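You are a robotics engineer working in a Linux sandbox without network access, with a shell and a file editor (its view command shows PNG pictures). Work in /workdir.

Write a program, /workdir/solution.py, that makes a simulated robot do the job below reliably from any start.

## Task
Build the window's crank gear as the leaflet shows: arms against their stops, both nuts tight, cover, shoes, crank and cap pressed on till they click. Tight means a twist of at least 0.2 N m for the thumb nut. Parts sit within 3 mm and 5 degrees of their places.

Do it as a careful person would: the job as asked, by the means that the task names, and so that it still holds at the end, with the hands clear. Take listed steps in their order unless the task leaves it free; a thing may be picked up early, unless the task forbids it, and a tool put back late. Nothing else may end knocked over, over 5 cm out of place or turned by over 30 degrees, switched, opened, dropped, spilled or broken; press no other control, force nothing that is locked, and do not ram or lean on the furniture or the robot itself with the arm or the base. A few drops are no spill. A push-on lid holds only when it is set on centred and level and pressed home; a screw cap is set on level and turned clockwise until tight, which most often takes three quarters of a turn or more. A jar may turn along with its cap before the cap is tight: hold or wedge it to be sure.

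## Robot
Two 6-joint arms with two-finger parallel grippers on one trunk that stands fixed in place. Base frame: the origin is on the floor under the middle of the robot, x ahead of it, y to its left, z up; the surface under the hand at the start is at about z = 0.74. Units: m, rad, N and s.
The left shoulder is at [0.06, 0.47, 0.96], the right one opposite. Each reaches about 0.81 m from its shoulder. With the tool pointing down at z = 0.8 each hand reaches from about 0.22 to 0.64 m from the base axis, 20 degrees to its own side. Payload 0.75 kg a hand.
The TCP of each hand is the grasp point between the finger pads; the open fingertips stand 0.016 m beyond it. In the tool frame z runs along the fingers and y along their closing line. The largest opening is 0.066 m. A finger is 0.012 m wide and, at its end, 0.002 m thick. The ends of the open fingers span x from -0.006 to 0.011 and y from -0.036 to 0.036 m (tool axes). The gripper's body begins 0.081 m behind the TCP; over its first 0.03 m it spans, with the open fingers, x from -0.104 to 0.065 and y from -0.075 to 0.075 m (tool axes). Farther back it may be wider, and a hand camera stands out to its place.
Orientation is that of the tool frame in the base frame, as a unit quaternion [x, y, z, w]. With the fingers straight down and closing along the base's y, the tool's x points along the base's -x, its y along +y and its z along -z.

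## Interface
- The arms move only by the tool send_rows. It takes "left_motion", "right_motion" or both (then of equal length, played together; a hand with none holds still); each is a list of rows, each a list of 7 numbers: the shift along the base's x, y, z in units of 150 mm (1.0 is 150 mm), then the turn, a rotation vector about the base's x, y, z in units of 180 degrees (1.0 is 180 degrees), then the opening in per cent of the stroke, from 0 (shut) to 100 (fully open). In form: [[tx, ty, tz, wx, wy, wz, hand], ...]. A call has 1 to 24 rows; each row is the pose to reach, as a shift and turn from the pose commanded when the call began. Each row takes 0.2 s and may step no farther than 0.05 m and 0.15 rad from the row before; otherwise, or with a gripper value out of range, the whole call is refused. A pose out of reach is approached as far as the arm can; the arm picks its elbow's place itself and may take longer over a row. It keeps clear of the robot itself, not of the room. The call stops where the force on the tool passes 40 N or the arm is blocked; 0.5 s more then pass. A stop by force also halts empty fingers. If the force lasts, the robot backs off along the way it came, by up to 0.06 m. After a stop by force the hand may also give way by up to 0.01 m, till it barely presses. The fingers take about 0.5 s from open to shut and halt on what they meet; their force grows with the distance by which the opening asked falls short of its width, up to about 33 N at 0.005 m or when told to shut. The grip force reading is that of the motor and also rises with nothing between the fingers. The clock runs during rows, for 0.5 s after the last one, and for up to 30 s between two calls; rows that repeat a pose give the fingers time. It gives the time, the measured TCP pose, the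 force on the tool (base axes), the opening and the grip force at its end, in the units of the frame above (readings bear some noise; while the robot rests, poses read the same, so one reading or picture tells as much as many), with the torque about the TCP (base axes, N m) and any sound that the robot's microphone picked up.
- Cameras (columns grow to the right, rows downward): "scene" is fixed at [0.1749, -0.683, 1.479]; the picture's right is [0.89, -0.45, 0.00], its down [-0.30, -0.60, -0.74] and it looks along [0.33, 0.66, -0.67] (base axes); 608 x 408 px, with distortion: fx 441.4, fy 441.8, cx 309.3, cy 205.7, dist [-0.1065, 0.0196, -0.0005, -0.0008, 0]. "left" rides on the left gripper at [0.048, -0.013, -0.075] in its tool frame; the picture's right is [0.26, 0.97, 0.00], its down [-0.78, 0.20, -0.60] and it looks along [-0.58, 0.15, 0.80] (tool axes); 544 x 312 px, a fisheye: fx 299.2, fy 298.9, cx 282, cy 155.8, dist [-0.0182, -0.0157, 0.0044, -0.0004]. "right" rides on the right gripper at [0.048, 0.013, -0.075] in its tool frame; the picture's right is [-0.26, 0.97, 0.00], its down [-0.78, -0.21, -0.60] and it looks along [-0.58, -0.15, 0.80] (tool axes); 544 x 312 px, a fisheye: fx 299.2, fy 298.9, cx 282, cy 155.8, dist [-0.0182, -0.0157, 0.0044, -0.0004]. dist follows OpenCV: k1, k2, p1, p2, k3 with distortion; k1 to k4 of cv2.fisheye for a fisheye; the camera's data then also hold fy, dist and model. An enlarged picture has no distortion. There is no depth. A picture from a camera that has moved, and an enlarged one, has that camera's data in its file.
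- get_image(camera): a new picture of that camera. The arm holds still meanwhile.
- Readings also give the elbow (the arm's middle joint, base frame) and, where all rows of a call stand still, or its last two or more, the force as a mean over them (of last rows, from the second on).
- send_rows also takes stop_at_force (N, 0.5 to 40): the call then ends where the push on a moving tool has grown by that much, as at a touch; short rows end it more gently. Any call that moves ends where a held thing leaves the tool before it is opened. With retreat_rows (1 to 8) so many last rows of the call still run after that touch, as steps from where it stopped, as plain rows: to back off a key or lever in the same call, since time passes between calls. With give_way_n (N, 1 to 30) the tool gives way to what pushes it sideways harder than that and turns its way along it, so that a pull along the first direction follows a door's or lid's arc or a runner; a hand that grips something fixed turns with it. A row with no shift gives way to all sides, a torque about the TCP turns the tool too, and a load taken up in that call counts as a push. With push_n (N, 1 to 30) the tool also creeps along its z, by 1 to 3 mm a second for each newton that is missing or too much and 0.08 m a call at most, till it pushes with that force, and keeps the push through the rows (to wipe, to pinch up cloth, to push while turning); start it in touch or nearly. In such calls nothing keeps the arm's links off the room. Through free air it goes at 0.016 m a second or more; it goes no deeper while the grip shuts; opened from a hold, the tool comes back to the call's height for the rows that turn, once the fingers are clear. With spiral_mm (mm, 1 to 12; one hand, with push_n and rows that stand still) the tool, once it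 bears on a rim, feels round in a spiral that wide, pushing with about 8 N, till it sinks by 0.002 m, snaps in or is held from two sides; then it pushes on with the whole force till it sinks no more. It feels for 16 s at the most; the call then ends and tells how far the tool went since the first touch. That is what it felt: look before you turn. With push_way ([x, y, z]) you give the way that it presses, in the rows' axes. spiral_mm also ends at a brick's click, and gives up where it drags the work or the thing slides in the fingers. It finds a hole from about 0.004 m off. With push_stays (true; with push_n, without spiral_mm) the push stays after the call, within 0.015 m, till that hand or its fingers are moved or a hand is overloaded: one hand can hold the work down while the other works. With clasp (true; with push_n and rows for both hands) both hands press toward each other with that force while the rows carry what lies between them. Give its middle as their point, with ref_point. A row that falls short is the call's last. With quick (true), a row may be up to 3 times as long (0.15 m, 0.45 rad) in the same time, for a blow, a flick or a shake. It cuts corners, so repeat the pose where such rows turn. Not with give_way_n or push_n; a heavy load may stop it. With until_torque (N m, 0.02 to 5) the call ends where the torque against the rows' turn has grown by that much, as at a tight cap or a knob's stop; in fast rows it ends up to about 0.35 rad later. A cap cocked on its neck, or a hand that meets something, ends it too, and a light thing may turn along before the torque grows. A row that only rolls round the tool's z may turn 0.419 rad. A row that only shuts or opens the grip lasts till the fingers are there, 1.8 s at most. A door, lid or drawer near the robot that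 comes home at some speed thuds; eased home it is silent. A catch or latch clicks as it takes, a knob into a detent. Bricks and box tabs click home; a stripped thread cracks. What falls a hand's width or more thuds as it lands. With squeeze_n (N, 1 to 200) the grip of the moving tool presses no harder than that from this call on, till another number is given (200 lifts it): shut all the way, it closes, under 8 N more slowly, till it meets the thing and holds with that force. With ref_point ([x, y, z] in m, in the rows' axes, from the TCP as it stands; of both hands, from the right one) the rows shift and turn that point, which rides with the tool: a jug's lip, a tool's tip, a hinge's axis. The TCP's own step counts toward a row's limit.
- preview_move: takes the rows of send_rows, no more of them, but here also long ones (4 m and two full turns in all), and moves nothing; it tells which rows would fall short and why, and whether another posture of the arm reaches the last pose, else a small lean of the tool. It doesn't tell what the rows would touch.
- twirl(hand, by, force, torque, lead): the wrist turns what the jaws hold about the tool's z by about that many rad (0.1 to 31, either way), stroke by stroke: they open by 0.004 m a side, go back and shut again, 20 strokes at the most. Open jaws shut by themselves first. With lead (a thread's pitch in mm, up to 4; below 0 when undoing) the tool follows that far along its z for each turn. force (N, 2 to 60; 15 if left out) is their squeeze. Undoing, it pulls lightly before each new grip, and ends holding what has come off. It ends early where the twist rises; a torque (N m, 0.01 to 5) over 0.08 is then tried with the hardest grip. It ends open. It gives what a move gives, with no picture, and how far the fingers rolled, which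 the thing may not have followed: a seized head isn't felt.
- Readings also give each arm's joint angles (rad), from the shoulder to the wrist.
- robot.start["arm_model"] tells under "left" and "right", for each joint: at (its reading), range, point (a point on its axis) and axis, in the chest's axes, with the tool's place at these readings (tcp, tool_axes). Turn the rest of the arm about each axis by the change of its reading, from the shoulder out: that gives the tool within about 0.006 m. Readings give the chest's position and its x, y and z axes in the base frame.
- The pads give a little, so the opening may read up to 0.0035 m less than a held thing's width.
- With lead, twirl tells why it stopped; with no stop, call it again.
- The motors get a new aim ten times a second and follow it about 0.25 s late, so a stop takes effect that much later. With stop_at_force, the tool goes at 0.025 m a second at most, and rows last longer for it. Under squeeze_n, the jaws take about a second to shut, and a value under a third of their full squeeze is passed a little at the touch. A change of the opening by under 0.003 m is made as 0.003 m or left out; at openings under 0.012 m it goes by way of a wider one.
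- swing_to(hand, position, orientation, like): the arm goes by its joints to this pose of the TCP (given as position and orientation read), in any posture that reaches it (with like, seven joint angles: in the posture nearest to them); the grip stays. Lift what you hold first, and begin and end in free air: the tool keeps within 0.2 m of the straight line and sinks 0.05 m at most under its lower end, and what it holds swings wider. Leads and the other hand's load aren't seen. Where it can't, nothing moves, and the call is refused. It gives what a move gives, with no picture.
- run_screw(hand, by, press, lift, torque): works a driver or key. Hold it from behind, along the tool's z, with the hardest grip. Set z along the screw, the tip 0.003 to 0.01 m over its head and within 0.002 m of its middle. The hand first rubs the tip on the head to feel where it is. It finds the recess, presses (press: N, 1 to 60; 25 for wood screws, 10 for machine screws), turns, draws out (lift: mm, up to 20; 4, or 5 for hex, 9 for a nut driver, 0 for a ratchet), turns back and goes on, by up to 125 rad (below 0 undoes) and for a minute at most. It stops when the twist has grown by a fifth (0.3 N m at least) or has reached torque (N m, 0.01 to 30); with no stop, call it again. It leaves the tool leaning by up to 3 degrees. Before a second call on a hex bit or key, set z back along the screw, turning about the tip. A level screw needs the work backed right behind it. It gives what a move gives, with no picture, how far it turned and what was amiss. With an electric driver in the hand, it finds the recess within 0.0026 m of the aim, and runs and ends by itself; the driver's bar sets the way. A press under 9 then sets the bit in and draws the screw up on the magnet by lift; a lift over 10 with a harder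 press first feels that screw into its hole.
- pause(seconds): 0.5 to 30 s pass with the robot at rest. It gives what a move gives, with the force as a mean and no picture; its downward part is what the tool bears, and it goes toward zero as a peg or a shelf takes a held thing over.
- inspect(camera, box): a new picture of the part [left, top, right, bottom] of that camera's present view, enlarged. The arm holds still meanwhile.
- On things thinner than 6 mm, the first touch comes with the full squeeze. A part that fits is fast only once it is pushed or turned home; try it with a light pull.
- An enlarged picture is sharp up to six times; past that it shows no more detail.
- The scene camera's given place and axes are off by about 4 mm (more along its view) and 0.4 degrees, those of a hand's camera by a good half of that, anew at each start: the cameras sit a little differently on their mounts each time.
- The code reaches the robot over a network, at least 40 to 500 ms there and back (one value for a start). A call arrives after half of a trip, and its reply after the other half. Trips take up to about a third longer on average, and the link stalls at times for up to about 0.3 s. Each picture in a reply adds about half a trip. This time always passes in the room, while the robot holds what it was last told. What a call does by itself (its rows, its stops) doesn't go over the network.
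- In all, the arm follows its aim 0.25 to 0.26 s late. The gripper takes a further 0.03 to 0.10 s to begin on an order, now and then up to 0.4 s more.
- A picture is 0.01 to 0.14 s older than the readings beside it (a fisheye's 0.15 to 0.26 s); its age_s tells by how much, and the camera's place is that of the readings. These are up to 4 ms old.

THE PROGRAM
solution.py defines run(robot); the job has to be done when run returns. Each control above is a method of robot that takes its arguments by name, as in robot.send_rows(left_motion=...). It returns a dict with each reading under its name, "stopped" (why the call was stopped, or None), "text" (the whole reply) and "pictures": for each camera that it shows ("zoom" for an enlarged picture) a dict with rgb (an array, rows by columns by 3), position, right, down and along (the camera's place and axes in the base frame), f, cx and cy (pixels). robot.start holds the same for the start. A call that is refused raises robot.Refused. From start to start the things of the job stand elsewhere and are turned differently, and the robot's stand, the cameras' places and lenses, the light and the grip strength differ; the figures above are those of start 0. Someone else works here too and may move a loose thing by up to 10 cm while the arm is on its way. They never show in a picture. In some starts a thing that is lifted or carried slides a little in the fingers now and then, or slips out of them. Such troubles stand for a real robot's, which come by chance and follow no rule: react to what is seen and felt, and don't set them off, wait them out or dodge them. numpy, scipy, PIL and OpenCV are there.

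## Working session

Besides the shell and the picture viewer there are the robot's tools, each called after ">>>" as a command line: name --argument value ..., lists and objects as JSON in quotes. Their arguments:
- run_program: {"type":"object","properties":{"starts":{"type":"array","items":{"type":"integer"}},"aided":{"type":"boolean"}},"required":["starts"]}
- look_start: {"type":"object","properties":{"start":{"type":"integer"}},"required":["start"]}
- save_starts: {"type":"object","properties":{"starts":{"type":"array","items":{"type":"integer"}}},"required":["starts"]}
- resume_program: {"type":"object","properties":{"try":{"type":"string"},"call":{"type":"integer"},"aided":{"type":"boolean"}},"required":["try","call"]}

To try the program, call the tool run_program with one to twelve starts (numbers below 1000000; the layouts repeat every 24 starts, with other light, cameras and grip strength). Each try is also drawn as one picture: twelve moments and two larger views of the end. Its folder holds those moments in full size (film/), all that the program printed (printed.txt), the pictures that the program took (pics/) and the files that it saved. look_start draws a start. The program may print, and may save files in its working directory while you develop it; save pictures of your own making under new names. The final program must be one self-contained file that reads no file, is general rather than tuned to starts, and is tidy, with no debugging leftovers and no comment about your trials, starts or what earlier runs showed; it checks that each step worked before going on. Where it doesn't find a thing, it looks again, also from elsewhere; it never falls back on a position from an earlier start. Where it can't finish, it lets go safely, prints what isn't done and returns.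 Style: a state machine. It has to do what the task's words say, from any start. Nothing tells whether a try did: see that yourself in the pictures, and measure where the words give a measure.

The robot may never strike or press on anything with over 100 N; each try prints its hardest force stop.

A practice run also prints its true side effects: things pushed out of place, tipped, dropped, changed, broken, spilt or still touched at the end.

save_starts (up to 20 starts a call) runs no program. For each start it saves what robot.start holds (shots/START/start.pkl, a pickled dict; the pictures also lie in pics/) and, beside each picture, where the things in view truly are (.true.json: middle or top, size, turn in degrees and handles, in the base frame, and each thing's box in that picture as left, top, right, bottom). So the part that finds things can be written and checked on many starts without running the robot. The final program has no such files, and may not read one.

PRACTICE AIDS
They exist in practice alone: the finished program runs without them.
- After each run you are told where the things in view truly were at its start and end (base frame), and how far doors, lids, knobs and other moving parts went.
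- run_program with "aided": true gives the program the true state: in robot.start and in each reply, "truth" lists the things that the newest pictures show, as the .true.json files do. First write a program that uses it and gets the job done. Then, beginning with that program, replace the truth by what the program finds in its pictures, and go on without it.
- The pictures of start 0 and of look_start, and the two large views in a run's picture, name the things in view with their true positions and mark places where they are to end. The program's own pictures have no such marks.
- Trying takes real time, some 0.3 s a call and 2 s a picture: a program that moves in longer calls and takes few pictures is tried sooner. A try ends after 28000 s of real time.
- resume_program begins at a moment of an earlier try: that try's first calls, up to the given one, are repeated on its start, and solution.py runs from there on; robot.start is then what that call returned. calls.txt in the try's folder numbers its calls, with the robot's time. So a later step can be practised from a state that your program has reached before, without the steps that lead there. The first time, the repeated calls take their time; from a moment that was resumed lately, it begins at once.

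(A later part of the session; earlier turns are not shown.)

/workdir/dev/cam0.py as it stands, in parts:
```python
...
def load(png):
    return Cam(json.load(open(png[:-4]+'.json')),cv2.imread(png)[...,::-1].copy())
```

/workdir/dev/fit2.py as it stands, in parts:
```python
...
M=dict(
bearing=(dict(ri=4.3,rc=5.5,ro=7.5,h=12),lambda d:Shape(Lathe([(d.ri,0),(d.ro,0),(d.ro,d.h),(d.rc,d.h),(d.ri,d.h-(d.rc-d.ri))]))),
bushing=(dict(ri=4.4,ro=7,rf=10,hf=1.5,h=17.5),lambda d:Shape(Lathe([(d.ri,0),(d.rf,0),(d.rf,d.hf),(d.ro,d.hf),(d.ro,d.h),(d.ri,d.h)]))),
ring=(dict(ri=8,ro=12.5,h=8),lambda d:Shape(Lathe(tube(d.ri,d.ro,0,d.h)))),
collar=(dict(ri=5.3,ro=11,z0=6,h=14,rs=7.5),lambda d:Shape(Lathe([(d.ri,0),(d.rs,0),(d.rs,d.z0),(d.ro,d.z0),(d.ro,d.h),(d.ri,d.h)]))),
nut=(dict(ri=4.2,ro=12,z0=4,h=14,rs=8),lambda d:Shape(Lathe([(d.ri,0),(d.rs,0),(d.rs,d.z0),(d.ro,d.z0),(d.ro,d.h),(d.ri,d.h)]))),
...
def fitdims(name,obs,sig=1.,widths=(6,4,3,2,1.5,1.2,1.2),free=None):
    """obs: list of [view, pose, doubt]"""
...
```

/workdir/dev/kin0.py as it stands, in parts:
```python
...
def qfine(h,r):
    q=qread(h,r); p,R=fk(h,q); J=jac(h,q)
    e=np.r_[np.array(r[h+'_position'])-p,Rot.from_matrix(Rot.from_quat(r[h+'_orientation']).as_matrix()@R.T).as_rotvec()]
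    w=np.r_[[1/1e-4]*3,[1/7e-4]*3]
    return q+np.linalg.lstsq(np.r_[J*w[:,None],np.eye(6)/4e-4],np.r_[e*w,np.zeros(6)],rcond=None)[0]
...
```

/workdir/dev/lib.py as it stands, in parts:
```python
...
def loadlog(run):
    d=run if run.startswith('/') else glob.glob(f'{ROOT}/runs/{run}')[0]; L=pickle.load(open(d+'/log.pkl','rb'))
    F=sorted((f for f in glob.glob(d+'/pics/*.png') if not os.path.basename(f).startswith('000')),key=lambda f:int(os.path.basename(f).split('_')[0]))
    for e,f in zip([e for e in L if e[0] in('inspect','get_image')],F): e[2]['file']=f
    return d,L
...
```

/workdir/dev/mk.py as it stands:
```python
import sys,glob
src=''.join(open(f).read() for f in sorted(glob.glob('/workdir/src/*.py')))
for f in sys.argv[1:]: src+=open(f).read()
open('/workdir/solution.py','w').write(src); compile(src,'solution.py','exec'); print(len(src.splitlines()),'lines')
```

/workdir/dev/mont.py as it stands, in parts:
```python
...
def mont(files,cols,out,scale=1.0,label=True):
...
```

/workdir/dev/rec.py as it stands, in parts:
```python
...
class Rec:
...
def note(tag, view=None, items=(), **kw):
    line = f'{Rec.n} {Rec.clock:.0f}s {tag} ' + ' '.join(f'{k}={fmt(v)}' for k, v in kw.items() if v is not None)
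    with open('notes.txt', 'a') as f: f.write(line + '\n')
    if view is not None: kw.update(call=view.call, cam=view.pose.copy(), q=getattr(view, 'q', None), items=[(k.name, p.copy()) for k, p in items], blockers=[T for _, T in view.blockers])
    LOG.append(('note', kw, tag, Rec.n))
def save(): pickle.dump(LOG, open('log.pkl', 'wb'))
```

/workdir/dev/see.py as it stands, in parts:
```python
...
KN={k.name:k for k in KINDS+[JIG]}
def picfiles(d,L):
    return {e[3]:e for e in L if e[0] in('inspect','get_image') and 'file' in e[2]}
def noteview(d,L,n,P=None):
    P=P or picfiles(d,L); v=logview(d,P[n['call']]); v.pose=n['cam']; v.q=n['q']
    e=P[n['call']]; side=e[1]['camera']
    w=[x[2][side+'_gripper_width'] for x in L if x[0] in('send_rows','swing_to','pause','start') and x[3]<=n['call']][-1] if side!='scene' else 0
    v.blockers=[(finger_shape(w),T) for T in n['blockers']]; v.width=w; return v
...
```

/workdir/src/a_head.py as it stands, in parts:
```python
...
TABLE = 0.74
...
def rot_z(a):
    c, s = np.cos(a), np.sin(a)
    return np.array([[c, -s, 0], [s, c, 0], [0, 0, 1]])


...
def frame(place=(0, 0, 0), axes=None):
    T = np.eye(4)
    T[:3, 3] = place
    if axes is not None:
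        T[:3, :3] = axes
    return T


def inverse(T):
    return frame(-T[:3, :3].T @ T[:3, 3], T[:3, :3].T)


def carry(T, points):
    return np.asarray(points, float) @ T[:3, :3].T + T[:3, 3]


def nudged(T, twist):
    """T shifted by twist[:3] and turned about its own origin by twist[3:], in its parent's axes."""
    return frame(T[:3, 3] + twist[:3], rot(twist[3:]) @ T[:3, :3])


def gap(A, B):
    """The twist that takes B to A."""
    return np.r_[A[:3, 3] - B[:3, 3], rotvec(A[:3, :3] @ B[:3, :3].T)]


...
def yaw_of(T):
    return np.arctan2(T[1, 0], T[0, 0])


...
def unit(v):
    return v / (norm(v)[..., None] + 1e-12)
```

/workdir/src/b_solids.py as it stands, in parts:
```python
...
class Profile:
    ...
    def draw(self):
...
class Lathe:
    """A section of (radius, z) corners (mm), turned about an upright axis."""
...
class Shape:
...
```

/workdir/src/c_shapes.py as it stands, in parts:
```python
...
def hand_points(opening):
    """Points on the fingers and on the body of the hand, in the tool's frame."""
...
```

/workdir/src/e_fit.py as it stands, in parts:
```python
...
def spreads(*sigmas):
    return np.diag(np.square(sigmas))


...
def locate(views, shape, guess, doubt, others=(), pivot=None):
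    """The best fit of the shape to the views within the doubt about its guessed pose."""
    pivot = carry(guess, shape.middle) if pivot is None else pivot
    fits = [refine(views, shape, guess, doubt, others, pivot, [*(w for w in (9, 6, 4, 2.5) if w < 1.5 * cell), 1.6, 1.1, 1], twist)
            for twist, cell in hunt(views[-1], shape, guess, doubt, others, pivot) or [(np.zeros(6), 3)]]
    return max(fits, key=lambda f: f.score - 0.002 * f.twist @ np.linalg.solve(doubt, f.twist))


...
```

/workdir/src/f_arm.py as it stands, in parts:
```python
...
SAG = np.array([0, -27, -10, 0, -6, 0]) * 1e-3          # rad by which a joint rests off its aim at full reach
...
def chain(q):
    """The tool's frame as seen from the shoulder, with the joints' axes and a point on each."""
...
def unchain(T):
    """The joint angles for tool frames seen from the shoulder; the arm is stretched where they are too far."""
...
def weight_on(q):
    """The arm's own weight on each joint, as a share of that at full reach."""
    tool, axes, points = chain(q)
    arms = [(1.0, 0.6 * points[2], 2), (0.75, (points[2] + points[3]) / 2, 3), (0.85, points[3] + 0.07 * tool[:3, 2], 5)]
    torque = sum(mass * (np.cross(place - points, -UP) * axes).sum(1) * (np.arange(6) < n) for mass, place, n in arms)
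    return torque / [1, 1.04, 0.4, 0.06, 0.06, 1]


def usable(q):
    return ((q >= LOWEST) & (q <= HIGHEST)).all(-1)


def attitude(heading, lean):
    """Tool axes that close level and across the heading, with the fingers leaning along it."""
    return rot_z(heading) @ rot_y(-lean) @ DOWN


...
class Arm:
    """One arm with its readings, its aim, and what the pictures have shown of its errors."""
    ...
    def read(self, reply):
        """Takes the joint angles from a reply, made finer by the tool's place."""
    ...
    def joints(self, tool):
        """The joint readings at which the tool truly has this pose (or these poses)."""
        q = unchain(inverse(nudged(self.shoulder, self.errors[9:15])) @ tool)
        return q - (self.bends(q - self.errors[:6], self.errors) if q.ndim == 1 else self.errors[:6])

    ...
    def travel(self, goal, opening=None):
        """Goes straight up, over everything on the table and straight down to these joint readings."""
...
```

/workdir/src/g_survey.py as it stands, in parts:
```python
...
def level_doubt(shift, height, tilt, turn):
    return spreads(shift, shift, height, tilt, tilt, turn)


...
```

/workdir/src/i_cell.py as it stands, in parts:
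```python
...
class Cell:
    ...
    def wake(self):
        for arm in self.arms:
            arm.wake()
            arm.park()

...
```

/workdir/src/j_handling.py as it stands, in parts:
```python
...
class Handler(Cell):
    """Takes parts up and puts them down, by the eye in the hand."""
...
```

```bash
cd /workdir && grep -v " take \| down " runs/016_start4/notes.txt | sed 's/loose=.*lscore/ls/; s/score/sc/' | cut -c1-140; grep -A12 "===== kind=bushing" runs/016_start0/notes.txt | head -0;  awk '/===== kind=bushing/,/after/' runs/016_start0/notes.txt | grep down | cut -c1-150
```

```text
20 12s jig pose=[0.5 -0.1 0.7] n=17
31 70s spot sc=0.66 twist=[-0.9 3.2 0.2 1.9 -0.8 -2.6] misfit=0.23
31 70s ===== kind=spindle moves=[('left', 2.4)] lean=40.00
40 83s landed miss=[-0.4 -0.8 1.9 11.9 -9.1 -1.3]
45 91s landed miss=[-1.9 0.4 -0.5 -6.5 8.9 4.3]
50 99s landed miss=[1.3 -0.4 0.9 -0.4 -0.9 1.6]
51 101s closed width=[8.8] want=9.9m force=32.40 moved=[-0.3 0.3 -1.1 2.7 -0.5 -4.2]
52 101s study sc=0.64 twist=[-0.3 0.1 0.0 1.5 3.8 -1.9] swell=5.3m ls=0.68 width=[8.8]
54 103s study sc=0.69 twist=[-0.4 -0.0 0.1 1.5 7.4 -4.1] swell=3.9m ls=0.68 width=[8.8]
55 103s hand 
57 105s study sc=0.59 twist=[-0.0 0.0 0.0 -0.5 -0.8 0.3] swell=3.5m ls=0.59 width=[8.8]
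58 105s hand 
60 108s study sc=0.66 twist=[-0.0 0.0 -0.0 -0.7 -1.2 0.5] swell=3.1m ls=0.65 width=[8.8]
70 123s after 
81 149s spot sc=0.90 twist=[-1.1 -0.9 -0.0 -1.9 -4.3 0.8] misfit=0.40
81 149s ===== kind=cover moves=[('right', 0.6)] lean=17.00
90 162s landed miss=[-0.3 -1.3 10.5 -1.4 -1.9 3.3]
95 170s landed miss=[-0.5 -1.7 3.9 -5.9 2.5 -0.2]
100 178s landed miss=[-1.2 -2.4 -1.0 -3.9 -1.2 3.9]
105 187s landed miss=[4.5 4.3 16.4 27.8 -12.6 -6.9]
106 189s closed width=[0.0] want=59.0m force=21.60 moved=[-6.3 8.6 0.1 7.1 -12.2 15.9]
106 189s EXC t=the fingers missed the cover
109 194s spot sc=0.70 twist=[-1.7 0.8 0.5 -2.4 -2.5 2.6] misfit=0.28
109 194s ===== kind=top plate moves=[('right', 2.2)] lean=40.00
118 207s landed miss=[0.3 0.3 11.4 4.2 -5.3 -3.9]
123 216s landed miss=[0.4 0.5 5.1 6.7 -6.5 -0.3]
128 224s landed miss=[1.4 0.6 0.9 3.9 0.9 -0.9]
133 233s landed miss=[0.1 -0.0 0.9 -1.6 0.7 4.4]
134 235s closed width=[6.5] want=6.4m force=32.10 moved=[0.3 1.1 0.5 6.1 1.5 -5.4]
135 235s study sc=0.64 twist=[-0.1 0.1 0.2 -2.1 -2.6 0.2] swell=-7.7m ls=0.66 width=[6.5]
137 237s study sc=0.60 twist=[-0.1 0.8 0.2 2.5 -2.2 -0.8] swell=-3.4m ls=0.61 width=[6.5]
138 237s hand 
140 240s study sc=0.57 twist=[0.0 -0.0 -0.0 1.0 0.3 -0.3] swell=-3.4m ls=0.58 width=[6.5]
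141 240s hand 
143 242s study sc=0.61 twist=[-0.0 0.0 -0.0 0.1 0.5 -0.2] swell=-3.6m ls=0.62 width=[6.5]
151 254s after 
153 258s spot sc=0.69 twist=[-1.0 -1.3 0.2 0.5 -0.2 -3.7] misfit=0.36
153 258s ===== kind=toothed arm moves=[('right', 0.7)] lean=10.00
162 271s landed miss=[-2.0 -1.8 10.5 -3.1 6.1 1.2]
167 279s landed miss=[-0.9 -0.6 6.5 -3.0 3.9 0.9]
172 287s landed miss=[-0.1 -1.1 4.0 -0.8 1.9 -4.6]
177 295s landed miss=[0.4 -1.4 1.4 -7.1 -0.5 0.3]
178 297s closed width=[7.5] want=7.6m force=31.70 moved=[0.1 0.6 0.7 1.2 -1.1 -2.0]
179 297s study sc=0.47 twist=[-0.2 0.0 -0.0 0.1 0.3 2.5] swell=1.1m ls=0.57 width=[7.5]
181 299s study sc=0.54 twist=[-0.3 0.2 0.0 -5.0 -13.7 2.9] swell=-0.5m ls=0.52 width=[7.5]
182 299s hand 
184 302s study sc=0.60 twist=[0.0 -0.0 -0.0 -1.3 -0.2 -0.1] swell=1.7m ls=0.67 width=[7.5]
185 302s hand 
187 304s study sc=0.48 twist=[-0.0 0.0 0.0 0.3 -0.0 -0.6] swell=1.6m ls=0.57 width=[7.5]
195 316s after 
197 320s spot sc=0.69 twist=[-1.3 0.5 0.3 -1.0 -0.8 1.5] misfit=0.25
197 320s ===== kind=crank moves=[('right', 2.5)] lean=40.00
206 332s landed miss=[0.6 1.7 11.5 4.3 3.5 -19.6]
211 341s landed miss=[-0.0 -0.5 3.7 6.5 1.2 2.9]
216 349s landed miss=[-0.5 -1.1 1.5 4.6 2.0 -0.5]
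221 358s landed miss=[-0.4 0.0 1.8 3.0 2.0 -0.1]
222 360s closed width=[23.0] want=24.0m force=32.20 moved=[-1.8 1.4 -0.4 -4.2 -7.8 5.2]
223 360s study sc=0.30 twist=[0.0 -0.1 -0.1 2.6 -0.2 -1.2] swell=-7.8m ls=0.58 width=[23.0]
225 363s study sc=0.48 twist=[0.1 0.1 -0.0 -2.5 -5.2 -3.0] swell=-1.7m ls=0.48 width=[23.0]
226 363s hand 
228 365s study sc=0.48 twist=[0.0 0.0 0.0 -2.7 0.5 1.5] swell=0.8m ls=0.50 width=[23.0]
229 365s hand 
231 368s study sc=0.43 twist=[0.0 0.0 0.0 -0.2 -0.2 0.4] swell=-1.8m ls=0.43 width=[23.0]
239 380s after 
241 383s spot sc=0.14 twist=[-18.9 5.8 -0.7 -0.1 -0.1 0.0] misfit=1.03
241 383s EXC t=lost
244 388s spot sc=0.74 twist=[0.9 -0.5 -0.1 0.6 -0.7 -0.0] misfit=0.20
244 388s ===== kind=shoe moves=[('right', 0.0)] lean=10.00
253 400s landed miss=[0.6 -0.1 12.8 -0.1 -8.4 3.9]
258 408s landed miss=[1.0 0.1 5.2 6.2 -6.3 0.6]
263 416s landed miss=[1.2 0.2 1.5 3.7 -3.2 0.3]
268 424s landed miss=[0.6 -0.1 0.4 2.4 -0.5 1.1]
269 426s closed width=[16.8] want=18.0m force=31.90 moved=[-0.4 -0.2 -0.6 -3.9 -2.6 -1.8]
270 426s study sc=0.59 twist=[0.1 -0.1 0.1 0.3 0.7 0.0] swell=5.1m ls=0.59 width=[16.8]
272 428s study sc=0.69 twist=[0.2 -0.3 0.2 -8.7 1.0 0.0] swell=-2.3m ls=0.69 width=[16.8]
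273 428s hand 
275 430s study sc=0.73 twist=[0.0 0.0 0.0 -0.1 -0.2 0.0] swell=-6.5m ls=0.74 width=[16.8]
276 430s hand 
278 433s study sc=0.71 twist=[0.0 -0.0 0.0 -0.2 0.1 0.0] swell=-2.2m ls=0.72 width=[16.8]
286 444s after 
288 449s EXC t=the right arm did not follow its way
291 452s spot sc=0.79 twist=[7.8 0.8 -0.1 1.5 -1.5 0.0] misfit=0.42
291 452s ===== kind=collar moves=[('right', 0.1)] lean=17.00
300 464s landed miss=[-0.9 -0.7 0.1 -3.1 2.0 2.1]
301 466s closed width=[21.4] want=24.0m force=32.30 moved=[0.4 0.2 -0.2 3.5 -7.1 -2.3]
302 466s study sc=0.74 twist=[0.3 -0.0 0.3 -0.4 1.0 -0.0] swell=-15.5m ls=0.79 width=[21.4]
304 468s study sc=0.81 twist=[0.6 -0.0 0.3 -12.6 7.7 -0.0] swell=-15.8m ls=0.81 width=[21.4]
305 468s hand 
307 470s study sc=0.80 twist=[0.0 -0.1 -0.0 -0.4 -0.3 -0.0] swell=-19.9m ls=0.82 width=[21.4]
308 470s hand 
310 472s study sc=0.78 twist=[0.0 -0.0 -0.0 0.3 -0.9 -0.0] swell=-14.0m ls=0.83 width=[21.4]
320 487s after 
322 490s spot sc=0.28 twist=[-0.3 -1.0 0.4 -0.1 0.5 0.0] misfit=4.59
322 490s EXC t=lost
325 493s spot sc=8.8m twist=[-5.8 -2.5 -0.4 0.0 -0.1 -0.0] misfit=4.41
325 493s EXC t=lost
328 498s spot sc=0.64 twist=[0.2 1.3 -0.4 0.6 -0.2 -0.0] misfit=0.67
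328 498s ===== kind=cap moves=[('right', 0.2)] lean=24.00
337 510s landed miss=[-0.6 -1.4 0.1 1.8 -0.9 3.1]
342 518s landed miss=[0.2 -0.6 0.3 2.8 1.7 4.0]
343 520s closed width=[20.2] want=22.2m force=31.50 moved=[0.6 -0.3 0.4 -2.1 -2.2 -3.2]
344 520s study sc=0.49 twist=[0.2 0.0 0.3 -0.9 0.9 -0.0] swell=-21.9m ls=0.57 width=[20.2]
346 522s study sc=0.66 twist=[0.7 0.1 0.5 -1.8 -17.1 -0.0] swell=-25.2m ls=0.67 width=[20.2]
347 522s hand 
349 524s study sc=0.66 twist=[0.0 0.0 0.0 -0.1 -0.2 0.0] swell=-27.0m ls=0.67 width=[20.2]
350 524s hand 
352 526s study sc=0.61 twist=[-0.0 0.0 -0.0 0.2 -0.4 0.0] swell=-23.5m ls=0.62 width=[20.2]
362 541s after 
319 523s down planned=2.0m off=[-1.6 -0.4 15.4 -5.6 3.4 3.1] force=[0.0 1.8 1.7]
```

```bash
cd /workdir/dev && cat > a_tmp.py <<'E'
from see import *
import kin0
np.set_printoptions(precision=3)
d,L=loadlog(sys.argv[1]); side=sys.argv[2]; a,b=int(sys.argv[3]),int(sys.argv[4])
class R: start=pickle.load(open(f'/workdir/shots/{sys.argv[1].split("start")[1]}/start.pkl','rb'))
arm=Arm(R,side); T=None; base=None
for e in L:
    if e[0]=='swing_to' and e[1]['hand']==side: T=frame(e[1]['position'],Rotation.from_quat(e[1]['orientation']).as_matrix())
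    elif e[0]=='send_rows' and side+'_motion' in e[1]:
        r=np.array(e[1][side+'_motion'][-1]); T=nudged(T,r[:6]*np.repeat([.15,np.pi],3))
    else: continue
    arm.read(e[2]); qa=unchain(inverse(arm.shoulder)@T)
    txt=[l for l in e[2]['text'].splitlines() if not any(l.startswith(p) for p in('left_','right_','clock','chest'))]
    if a<=e[3]<=b: print(e[3],e[0][:4],'q',arm.q,'aim-q-sag',((qa-arm.q-SAG*weight_on(arm.q))*1e3).round(),txt)
E
python a_tmp.py 016_start4 right 1 90 | cut -c1-330;  python a_tmp.py 016_start4 right 286 291 | cut -c1-400
```

```text
4 swin q [ 0.688  0.051  1.627 -0.     1.482  0.686] aim-q-sag [-0. -0.  1.  0. -0. -2.] []
5 send q [-1.394 -0.303  1.951 -0.001  1.296  0.007] aim-q-sag [-11. -11.   6.   2.   1. -10.] ["right joints allow a turn about the tool's z of: [2.967, -2.967]"]
72 send q [ 0.749  0.335  1.731 -0.012  0.977  0.099] aim-q-sag [ 8.  8. -1. -3. -4.  8.] ["right joints allow a turn about the tool's z of: [2.967, -3.142]"]
74 send q [ 0.489  0.356  1.964  0.312  0.544 -0.634] aim-q-sag [-4. 10.  9.  2.  2. -5.] ["right joints allow a turn about the tool's z of: [3.665, -2.443]"]
76 send q [ 0.977  0.673  1.313 -0.18   0.916  1.459] aim-q-sag [ 2. 17.  1. -4.  2.  7.] ["right joints allow a turn about the tool's z of: [1.571, -4.538]"]
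78 send q [ 0.424  0.54   1.478  0.096  1.008 -1.182] aim-q-sag [-5. 12. 12.  2. -4. -8.] ["right joints allow a turn about the tool's z of: [4.189, -1.745]"]
80 send q [1.044 0.036 2.374 0.019 0.517 0.164] aim-q-sag [  6.  57.  16. -14. -58.  25.] ["right hand out of reach, approached as far as the arm can: row 10 (row 10: the arm would meet the robot's body; short by 0.007 m and 0.0 rad)", "right joints allow a turn about the tool's z of: [1.396, 0.0]"]
82 send q [ 0.833  0.371  1.867  0.356  0.691 -0.901] aim-q-sag [ -8.  43.  21.  25. -52. -35.] ["right joints allow a turn about the tool's z of: [3.84, -2.094]"]
84 send q [ 0.84   0.466  1.866  0.4    0.595 -0.948] aim-q-sag [  7.  46.  -2.  19. -43. -23.] ["right joints allow a turn about the tool's z of: [4.014, -2.094]"]
86 send q [ 0.837  0.492  1.844  0.403  0.593 -0.951] aim-q-sag [ -5.  47.  -4.  22. -43. -28.] ["right joints allow a turn about the tool's z of: [4.014, -2.094]"]
87 send q [ 0.841  0.504  1.859  0.407  0.562 -0.962] aim-q-sag [  4.  50.   9.  32. -39. -33.] ["right joints allow a turn about the tool's z of: [4.014, -2.094]"]
88 send q [ 0.841  0.52   1.868  0.422  0.539 -0.979] aim-q-sag [  4.  49.   8.  30. -36. -31.] ["right joints allow a turn about the tool's z of: [4.014, -2.094]"]
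89 send q [ 0.841  0.529  1.871  0.433  0.529 -0.99 ] aim-q-sag [  5.  50.   8.  29. -40. -30.] ["right joints allow a turn about the tool's z of: [4.014, -2.094]"]
287 send q [ 1.122 -0.042  2.398  0.017  0.573  0.157] aim-q-sag [   5.  211.   55.  -19. -255.   18.] ["right hand out of reach, approached as far as the arm can: row 14 (row 14: the arm would meet the robot's body; short by 0.014 m and 0.0 rad)", "right joints allow a turn about the tool's z of: [0.873, -0.175]"]
288 swin q [ 1.123 -0.04   2.399  0.021  0.573  0.155] aim-q-sag [-1. -2. -1. -4. -0.  2.] []
289 send q [ 1.123 -0.04   2.399  0.021  0.573  0.155] aim-q-sag [-1. -2. -1. -4. -0.  2.] ["right joints allow a turn about the tool's z of: [1.047, -0.873]"]
290 send q [0.775 0.356 2.085 0.035 0.489 0.105] aim-q-sag [ 1.  7. 11. -4. -7. 10.] ["right joints allow a turn about the tool's z of: [2.967, -3.142]"]
```

```bash
cd /workdir && cp /tmp/run.py dev/run_grasps.py && cat > /tmp/run.py <<'E'

def run(robot):
    robot=Rec(robot)
    try:
        c=Handler(robot); c.wake(); a=c.arms[1]; a.travel(a.joints(frame([.42,-.2,.92],attitude(.6,.1))))
        T0=a.shoulder@chain(a.aim)[0]
        for y,z,h,l in itertools.product((.1,-.05,-.2,-.33,-.45),(.75,.85,.95),(-.6,.3,1.0,1.6,2.3),(-.4,0,.4,.7)):
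            A,B=frame([.42,y,z],attitude(h,l)),frame([.1,y,z],attitude(h,l))
            if not usable(a.joints(A)): continue
            rows=[[*(gap(T,T0)/np.repeat([.15,np.pi],3)).tolist(),100] for T in (A,B)]
            try: r=robot.preview_move(right_motion=rows); note('pv',y=y,z=z,h=h,l=l,text=r['text'])
            except robot.Refused as e: note('ref',t=str(e))
    except Exception: note('EXC',t=traceback.format_exc()); print(traceback.format_exc()[-400:])
    finally: save()
E
python dev/mk.py dev/rec.py /tmp/run.py; cd dev; cat > a_tmp.py <<'E'
from see import *
ims=[]
for run in ('016_start0','016_start4'):
  d,L=loadlog(run); P=picfiles(d,L); last=None
  for e in L:
    if e[0]=='note' and e[2]=='hand':
        n=e[1]; k=n['items'][0][0]
        if k==last and k not in('cover','top plate','toothed arm') and (run[-1]=='0' or k in('spindle','crank','cap')):
            v=noteview(d,L,n,P); im=cv2.rotate(draw(v,[(KN[k].shape,n['items'][0][1])],1,gamma=.65),cv2.ROTATE_180); ims.append(cv2.resize(im,(390,390),interpolation=cv2.INTER_AREA))
        last=k
mont(ims,4,'/tmp/m.png')
E
python a_tmp.py
```

```text
1493 lines
```

>>> run_program --starts '[4]'

```text
start 4: the program ran to its end; ended at 51 s after 234 calls; force stops 0; side effects: none; picture: runs/017_start4/film.png
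truly, at the start (base frame, m): pivot bushing middle [0.388, -0.007, 0.749], turned -136.0 degrees; toothed window arm middle [0.323, -0.287, 0.746], turned -86.0 degrees; spacer ring middle [0.678, -0.279, 0.744], turned 118.0 degrees; pivot bushing middle [0.433, 0.002, 0.749], turned 16.0 degrees; toothed window arm middle [0.436, -0.286, 0.746], turned -93.0 degrees; spacer ring middle [0.266, -0.114, 0.744], turned -93.0 degrees; bronze foot bearing middle [0.394, -0.137, 0.746], turned 120.0 degrees; pinion spindle middle [0.458, 0.195, 0.776], turned 43.0 degrees; gear top plate middle [0.36, 0.177, 0.748], turned -90.0 degrees; spindle collar middle [0.436, -0.134, 0.747], turned -57.0 degrees; track shoe middle [0.564, -0.278, 0.746], turned -117.0 degrees; thumb nut middle [0.421, -0.069, 0.747], turned 4.0 degrees; track shoe middle [0.686, -0.35, 0.746], turned -63.0 degrees; thumb nut middle [0.478, -0.081, 0.747], turned -46.0 degrees; gear cover middle [0.328, -0.099, 0.752], turned -90.0 degrees; spare window crank middle [0.422, 0.118, 0.755], turned -86.0 degrees
truly, at the end (base frame, m): pivot bushing middle [0.388, -0.007, 0.749], turned -136.0 degrees; toothed window arm middle [0.323, -0.287, 0.746], turned -86.0 degrees; spacer ring middle [0.678, -0.279, 0.744], turned 118.0 degrees; pivot bushing middle [0.433, 0.002, 0.749], turned 16.0 degrees; toothed window arm middle [0.436, -0.286, 0.746], turned -93.0 degrees; spacer ring middle [0.266, -0.114, 0.744], turned -93.0 degrees; bronze foot bearing middle [0.394, -0.137, 0.746], turned 120.0 degrees; pinion spindle middle [0.458, 0.195, 0.776], turned 43.0 degrees; gear top plate middle [0.36, 0.177, 0.748], turned -90.0 degrees; spindle collar middle [0.436, -0.134, 0.747], turned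 -57.0 degrees; track shoe middle [0.564, -0.278, 0.746], turned -117.0 degrees; thumb nut middle [0.421, -0.069, 0.747], turned 4.0 degrees; track shoe middle [0.686, -0.35, 0.746], turned -63.0 degrees; thumb nut middle [0.478, -0.081, 0.747], turned -46.0 degrees; gear cover middle [0.328, -0.099, 0.752], turned -90.0 degrees; spare window crank middle [0.422, 0.118, 0.755], turned -86.0 degrees
```

View /tmp/m.png

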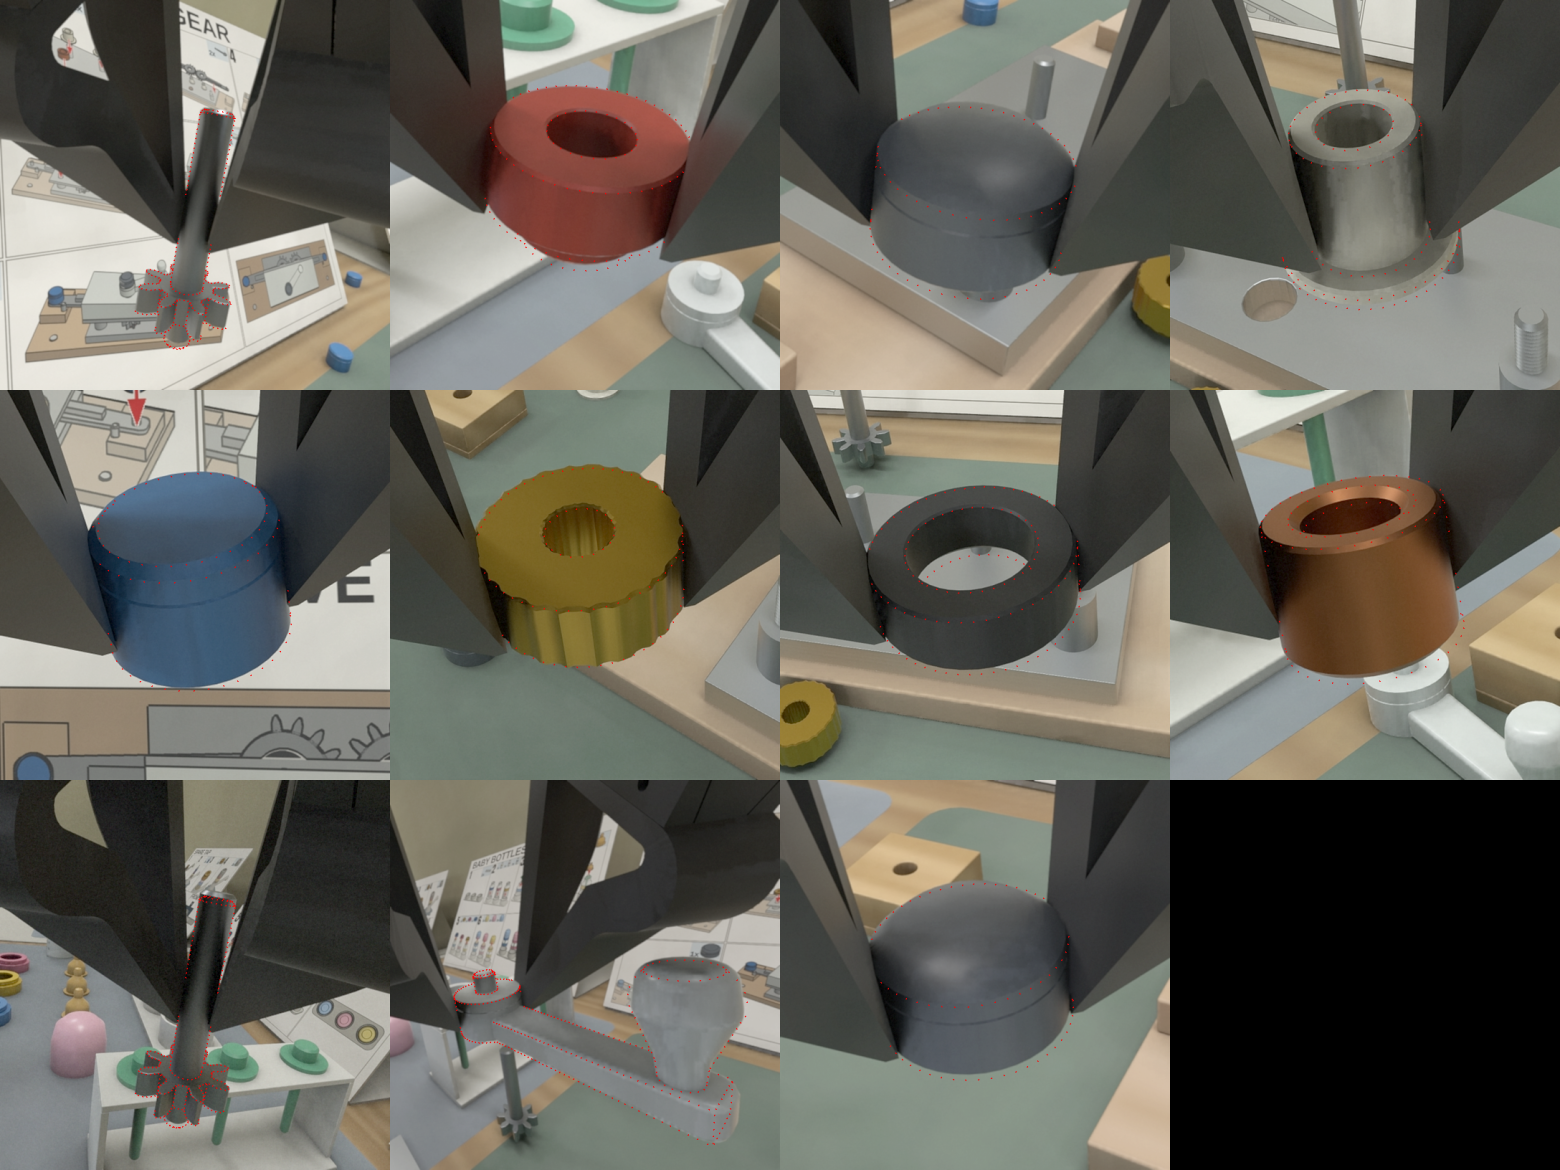

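```bash
cd /workdir/dev && cat > a_tmp.py <<'E'
from see import *
import re
d,L=loadlog('017_start4'); shown=0
class R: start=pickle.load(open(f'/workdir/shots/4/start.pkl','rb'))
arm=Arm(R,'right'); rows=[]
for e in L:
    if e[0]=='note' and e[2]=='pv':
        n=e[1]
        if shown<1: print(n['text']); shown+=1
        m=re.search(r"row 2: ([^;]*); short by ([\d.]+) m and ([\d.]+) rad",n['text'])
        if m and 'row 1:' not in n['text']:
            T=frame([.1+float(m[2]),n['y'],n['z']],attitude(n['h'],n['l'])); q=arm.joints(T); X=carry(T,hand_points(.066)); w=carry(T,[0,0,-.2])
            rows.append((m[1][-22:],n['y'],n['z'],n['h'],n['l'],T[0,3],X[X[:,0].argmin()],w,q,usable(q)))
for r in rows:
    if r[-1]: print(r[0],'y%.2f z%.2f h%.1f l%.1f x=%.3f'%r[1:6],'hand',r[6],'wrist',r[7],'q',r[8][:3])
E
python a_tmp.py | awk 'NR<4 || NR%2==0' | cut -c1-200 | head -70
```

```text
right hand would fall short: row 2 (row 2: the arm would meet the robot's body; short by 0.181 m and 0.0 rad; no clear posture reaches the last pose from here)
 meet the robot's body y0.10 z0.75 h1.6 l0.7 x=0.253 hand [0.18 0.07 0.82] wrist [ 0.26 -0.03  0.9 ] q [1.15 0.86 1.47]
 meet the robot's body y0.10 z0.85 h1.0 l0.4 x=0.210 hand [0.11 0.09 0.93] wrist [0.17 0.03 1.03] q [1.36 0.7  1.27]
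 meet the robot's body y0.10 z0.85 h1.0 l0.7 x=0.209 hand [0.1  0.07 0.91] wrist [ 0.14 -0.01  1.  ] q [1.4  0.61 1.56]
 meet the robot's body y-0.05 z0.75 h-0.6 l-0.4 x=0.217 hand [ 0.18 -0.05  0.84] wrist [ 0.28 -0.09  0.93] q [1.04 0.68 1.73]
 meet the robot's body y-0.05 z0.75 h-0.6 l0.4 x=0.263 hand [ 0.17 -0.01  0.82] wrist [ 0.2  -0.01  0.93] q [1.28 0.79 1.48]
 meet the robot's body y-0.05 z0.75 h0.3 l0.0 x=0.244 hand [ 0.17 -0.05  0.85] wrist [ 0.24 -0.05  0.95] q [1.16 0.69 1.62]
 meet the robot's body y-0.05 z0.75 h0.3 l0.7 x=0.298 hand [ 0.18 -0.06  0.79] wrist [ 0.17 -0.09  0.9 ] q [1.28 0.68 1.88]
 meet the robot's body y-0.05 z0.75 h1.6 l0.0 x=0.254 hand [ 0.18 -0.03  0.85] wrist [ 0.25 -0.05  0.95] q [1.14 0.7  1.6 ]
 meet the robot's body y-0.05 z0.75 h2.3 l-0.4 x=0.293 hand [0.15 0.07 0.84] wrist [0.24 0.01 0.93] q [1.21 0.87 1.32]
 meet the robot's body y-0.05 z0.75 h2.3 l0.4 x=0.228 hand [ 0.15 -0.    0.89] wrist [ 0.28 -0.11  0.93] q [1.02 0.65 1.79]
 meet the robot's body y-0.05 z0.85 h-0.6 l-0.4 x=0.200 hand [ 0.16 -0.05  0.94] wrist [ 0.26 -0.09  1.03] q [1.07 0.44 1.74]
 meet the robot's body y-0.05 z0.85 h-0.6 l0.4 x=0.200 hand [ 0.1  -0.01  0.92] wrist [ 0.14 -0.01  1.03] q [1.41 0.56 1.53]
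 meet the robot's body y-0.05 z0.85 h0.3 l0.4 x=0.193 hand [ 0.09 -0.06  0.92] wrist [ 0.12 -0.07  1.03] q [1.42 0.37 1.86]
 meet the robot's body y-0.05 z0.85 h1.0 l0.4 x=0.212 hand [ 0.11 -0.06  0.93] wrist [ 0.17 -0.12  1.03] q [1.27 0.29 1.99]
 meet the robot's body y-0.05 z0.85 h1.6 l0.4 x=0.215 hand [ 0.14 -0.06  0.93] wrist [ 0.22 -0.13  1.03] q [1.14 0.31 1.97]
 meet the robot's body y-0.05 z0.85 h2.3 l-0.4 x=0.203 hand [0.06 0.07 0.94] wrist [0.15 0.01 1.03] q [1.38 0.61 1.44]
 meet the robot's body y-0.05 z0.85 h2.3 l0.4 x=0.207 hand [ 0.13 -0.    0.99] wrist [ 0.26 -0.11  1.03] q [1.07 0.4  1.81]
 meet the robot's body y-0.20 z0.75 h-0.6 l-0.4 x=0.217 hand [ 0.18 -0.2   0.84] wrist [ 0.28 -0.24  0.93] q [0.8  0.45 2.24]
 meet the robot's body y-0.20 z0.75 h-0.6 l0.4 x=0.263 hand [ 0.17 -0.16  0.82] wrist [ 0.2  -0.16  0.93] q [1.15 0.5  2.13]
 meet the robot's body y-0.20 z0.75 h0.3 l-0.4 x=0.203 hand [ 0.17 -0.19  0.84] wrist [ 0.28 -0.18  0.93] q [0.93 0.54 2.04]
 meet the robot's body y-0.20 z0.75 h1.0 l-0.4 x=0.233 hand [ 0.17 -0.15  0.83] wrist [ 0.28 -0.13  0.93] q [1.  0.6 1.9]
 meet the robot's body y-0.20 z0.75 h1.6 l-0.4 x=0.254 hand [ 0.17 -0.14  0.83] wrist [ 0.25 -0.12  0.93] q [1.07 0.6  1.9 ]
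 meet the robot's body y-0.20 z0.75 h2.3 l-0.4 x=0.293 hand [ 0.15 -0.08  0.84] wrist [ 0.24 -0.14  0.93] q [1.07 0.55 2.  ]
 meet the robot's body y-0.20 z0.75 h2.3 l0.4 x=0.228 hand [ 0.15 -0.15  0.89] wrist [ 0.28 -0.26  0.93] q [0.77 0.44 2.28]
 meet the robot's body y-0.20 z0.85 h-0.6 l-0.4 x=0.200 hand [ 0.16 -0.2   0.94] wrist [ 0.26 -0.24  1.03] q [0.84 0.13 2.25]
 meet the robot's body y-0.20 z0.85 h-0.6 l0.4 x=0.200 hand [ 0.1  -0.16  0.92] wrist [ 0.14 -0.16  1.03] q [1.33 0.17 2.18]
 meet the robot's body y-0.20 z0.85 h0.3 l-0.4 x=0.197 hand [ 0.16 -0.19  0.94] wrist [ 0.27 -0.18  1.03] q [0.95 0.27 2.03]
 meet the robot's body y-0.20 z0.85 h0.3 l0.4 x=0.192 hand [ 0.09 -0.21  0.92] wrist [ 0.12 -0.22  1.03] q [ 1.34 -0.01  2.44]
 meet the robot's body y-0.20 z0.85 h1.0 l0.0 x=0.213 hand [ 0.14 -0.18  0.95] wrist [ 0.21 -0.2   1.05] q [1.06 0.1  2.21]
 meet the robot's body y-0.20 z0.85 h1.6 l-0.4 x=0.213 hand [ 0.13 -0.14  0.93] wrist [ 0.21 -0.12  1.03] q [1.16 0.31 1.95]
 meet the robot's body y-0.20 z0.85 h1.6 l0.4 x=0.215 hand [ 0.14 -0.21  0.93] wrist [ 0.22 -0.28  1.03] q [ 0.88 -0.02  2.45]
 meet the robot's body y-0.20 z0.85 h2.3 l0.0 x=0.207 hand [ 0.1  -0.12  1.  ] wrist [ 0.21 -0.2   1.05] q [1.07 0.09 2.22]
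 meet the robot's body y-0.20 z0.85 h2.3 l0.7 x=0.209 hand [ 0.16 -0.19  1.01] wrist [ 0.29 -0.3   1.  ] q [0.64 0.18 2.32]
 meet the robot's body y-0.33 z0.75 h-0.6 l0.7 x=0.287 hand [ 0.18 -0.35  0.81] wrist [ 0.18 -0.26  0.9 ] q [1.05 0.48 2.48]
 meet the robot's body y-0.33 z0.75 h1.0 l-0.4 x=0.233 hand [ 0.17 -0.28  0.83] wrist [ 0.28 -0.26  0.93] q [0.76 0.42 2.31]
 meet the robot's body y-0.33 z0.75 h1.6 l-0.4 x=0.254 hand [ 0.17 -0.27  0.83] wrist [ 0.25 -0.25  0.93] q [0.85 0.41 2.33]
 meet the robot's body y-0.33 z0.75 h2.3 l-0.4 x=0.293 hand [ 0.15 -0.21  0.84] wrist [ 0.24 -0.27  0.93] q [0.83 0.38 2.42]
 meet the robot's body y-0.33 z0.75 h2.3 l0.4 x=0.228 hand [ 0.15 -0.28  0.89] wrist [ 0.28 -0.39  0.93] q [0.36 0.34 2.54]
 meet the robot's body y-0.33 z0.85 h0.3 l-0.4 x=0.197 hand [ 0.16 -0.32  0.94] wrist [ 0.27 -0.31  1.03] q [0.66 0.03 2.39]
 meet the robot's body y-0.33 z0.85 h1.6 l-0.4 x=0.213 hand [ 0.13 -0.27  0.93] wrist [ 0.21 -0.25  1.03] q [0.97 0.02 2.4 ]
 meet the robot's body y-0.45 z0.75 h1.0 l-0.4 x=0.233 hand [ 0.17 -0.4   0.83] wrist [ 0.28 -0.38  0.93] q [0.38 0.33 2.55]
 meet the robot's body y-0.45 z0.95 h-0.6 l-0.4 x=0.156 hand [ 0.12 -0.45  1.04] wrist [ 0.22 -0.49  1.13] q [-0.15 -0.59  2.53]
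 meet the robot's body y-0.45 z0.95 h2.3 l0.4 x=0.161 hand [ 0.08 -0.4   1.09] wrist [ 0.21 -0.51  1.13] q [-0.24 -0.61  2.54]
```

```bash
cd /workdir/dev && cat > fit3.py <<'E'
from fit2 import *
from see import noteview,picfiles,KN
def cham(pts):
    """section with chamfers: corners (r,z,c)"""
    out=[]; n=len(pts)
    for i,(r,z,c) in enumerate(pts):
        p=np.array([r,z],float)
        if c<=0: out.append(p); continue
        out+=[p+c*unit(np.array(pts[i-1][:2])-p),p+c*unit(np.array(pts[(i+1)%n][:2])-p)]
    return out
M.update(
bearing=(dict(ri=4.4,ci=1.1,ro=7.8,h=12,cb=.6,ct=.5),lambda d:Shape(Lathe(cham([(d.ri,0,0),(d.ro,0,d.cb),(d.ro,d.h,d.ct),(d.ri,d.h,d.ci)])))),
bushing=(dict(ri=4.45,ro=7.4,rf=10.9,hf=1.5,h=17.5,ct=.6,ci=.4),lambda d:Shape(Lathe(cham([(d.ri,0,0),(d.rf,0,0),(d.rf,d.hf,0),(d.ro,d.hf,0),(d.ro,d.h,d.ct),(d.ri,d.h,d.ci)])))),
ring=(dict(ri=8.1,ro=12.8,h=8,ct=.5,cb=.5),lambda d:Shape(Lathe(cham([(d.ri,0,0),(d.ro,0,d.cb),(d.ro,d.h,d.ct),(d.ri,d.h,0)])))),
collar=(dict(ri=5.4,ro=11.8,z0=5,h=14,rs=7.6,cb=.6,ct=.4),lambda d:Shape(Lathe(cham([(d.ri,0,0),(d.rs,0,d.cb),(d.rs,d.z0,0),(d.ro,d.z0,d.ct),(d.ro,d.h,d.ct),(d.ri,d.h,0)])))),
nut=(dict(ri=4.3,ro=12.4,z0=4.3,h=14,rs=8),lambda d:Shape(Lathe([(d.ri,0),(d.rs,0),(d.rs,d.z0),(d.ro,d.z0),(d.ro,d.h),(d.ri,d.h)]))),
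shoe=(dict(ro=9,h=13,c=1,cb=.3),lambda d:Shape(Lathe(cham([(0,0,0),(d.ro,0,d.cb),(d.ro,d.h,d.c),(0,d.h,0)])))),
cap=(dict(ro=10.9,h1=9.5,h2=11.5,h=12.5,cb=.3),lambda d:Shape(Lathe([(0,0),(d.ro-d.cb,0),(d.ro,d.cb),(d.ro,d.h1),(6.5,d.h2),(0,d.h2+.8)]))),
)
FULL=dict(bearing='bearing',bushing='bushing',ring='spacer ring',collar='collar',nut='thumb nut',shoe='shoe',cap='cap',spindle='spindle',crank='crank',arm='toothed arm',plate='top plate',cover='cover')
def gather(runs):
    out={}
    for run in runs:
        d,L=loadlog(run); P=picfiles(d,L); cur=None
        for e in L:
            if e[0]!='note': continue
            if e[2]=='=====': cur=dict(take=[],hand=[],study=[],after=[],spot=[],run=run); out.setdefault(e[1]['kind'],[]).append(cur)
            elif cur is not None and e[2] in cur and 'items' in e[1] and e[2]!='spot': cur[e[2]].append((noteview(d,L,e[1],P),e[1]['items'][0][1]))
    return out
if __name__=='__main__':
    G=gather(['016_start0','016_start4','015_start0','015_start4']); ims=[]
    for name in sys.argv[1:]:
        I=G[FULL[name]]; per=KN[FULL[name]].period
        obs=[[v,T,spreads(.0004,.0004,.0004,.02,.02,.02 if per else 1e-4)] for i in I for v,T in i['hand']]
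        S,P=fitdims(name,obs,widths=(6,4,3,2,1.5,1,.7,.5,.5))
        ims.append(cv2.resize(cv2.rotate(draw(obs[1][0],[(S,P[1])],1,gamma=.65),cv2.ROTATE_180),(390,390),interpolation=cv2.INTER_AREA))
        for i in I:
            if len(i['take'])>2:
                g=i['take'][-1][1]; f=locate([v for v,_ in i['take']],S,frame(g[:3,3],rot_z(yaw_of(g))),level_doubt(.002,.0015,.006,.02 if per else 1e-4))
                print('   ',i['run'],'table z %.1f swell %.1f%% score %.2f'%((f.pose[2,3]-TABLE)*1e3,100*f.swell,f.score))
    mont(ims,4,'/tmp/m.png')
E
python fit3.py bearing bushing ring collar nut shoe cap
```

```text
bearing 2 score 0.75 ri=4.41 ci=0.82 ro=7.98 h=11.74 cb=0.38 ct=0.40 dz [0.37 0.36]
    016_start0 table z 1.5 swell 0.3% score 0.70
    015_start0 table z 1.5 swell 0.9% score 0.73
    015_start4 table z 1.4 swell -0.6% score 0.72
bushing 2 score 0.66 ri=4.46 ro=7.55 rf=10.72 hf=2.28 h=17.79 ct=0.40 ci=0.31 dz [-0.03  0.1 ]
    016_start0 table z 1.1 swell -1.0% score 0.72
    015_start0 table z -0.6 swell -0.4% score 0.75
    015_start0 table z -0.4 swell -0.3% score 0.69
    015_start4 table z -0.4 swell -0.3% score 0.70
    015_start4 table z -0.8 swell -0.0% score 0.74
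ring 2 score 0.60 ri=8.37 ro=12.83 h=7.28 ct=0.06 cb=0.20? dz [0.25 0.24]
    016_start0 table z 1.8 swell 0.9% score 0.77
collar 4 score 0.65 ri=5.36 ro=11.83 z0=5.27 h=13.82 rs=7.76 cb=0.89 ct=0.10 dz [0.14 0.24 0.43 0.41]
    016_start0 table z 0.7 swell 0.1% score 0.82
    016_start4 table z 1.0 swell 0.6% score 0.75
nut 2 score 0.55 ri=4.69 ro=12.53 z0=4.47 h=14.42 rs=8.00? dz [0.03 0.06]
    016_start0 table z 0.2 swell 0.0% score 0.72
shoe 4 score 0.76 ro=9.05 h=12.87 c=1.01 cb=0.02 dz [0.47 0.25 0.28 0.19]
    016_start0 table z 0.6 swell 0.5% score 0.79
    016_start4 table z 0.7 swell 0.1% score 0.57
cap 4 score 0.61 ro=11.00 h1=9.87 h2=11.50? h=12.50? cb=0.02 dz [0.26 0.39 0.23 0.23]
    016_start0 table z 0.4 swell 0.3% score 0.61
    016_start4 table z 1.3 swell -0.9% score 0.58
```

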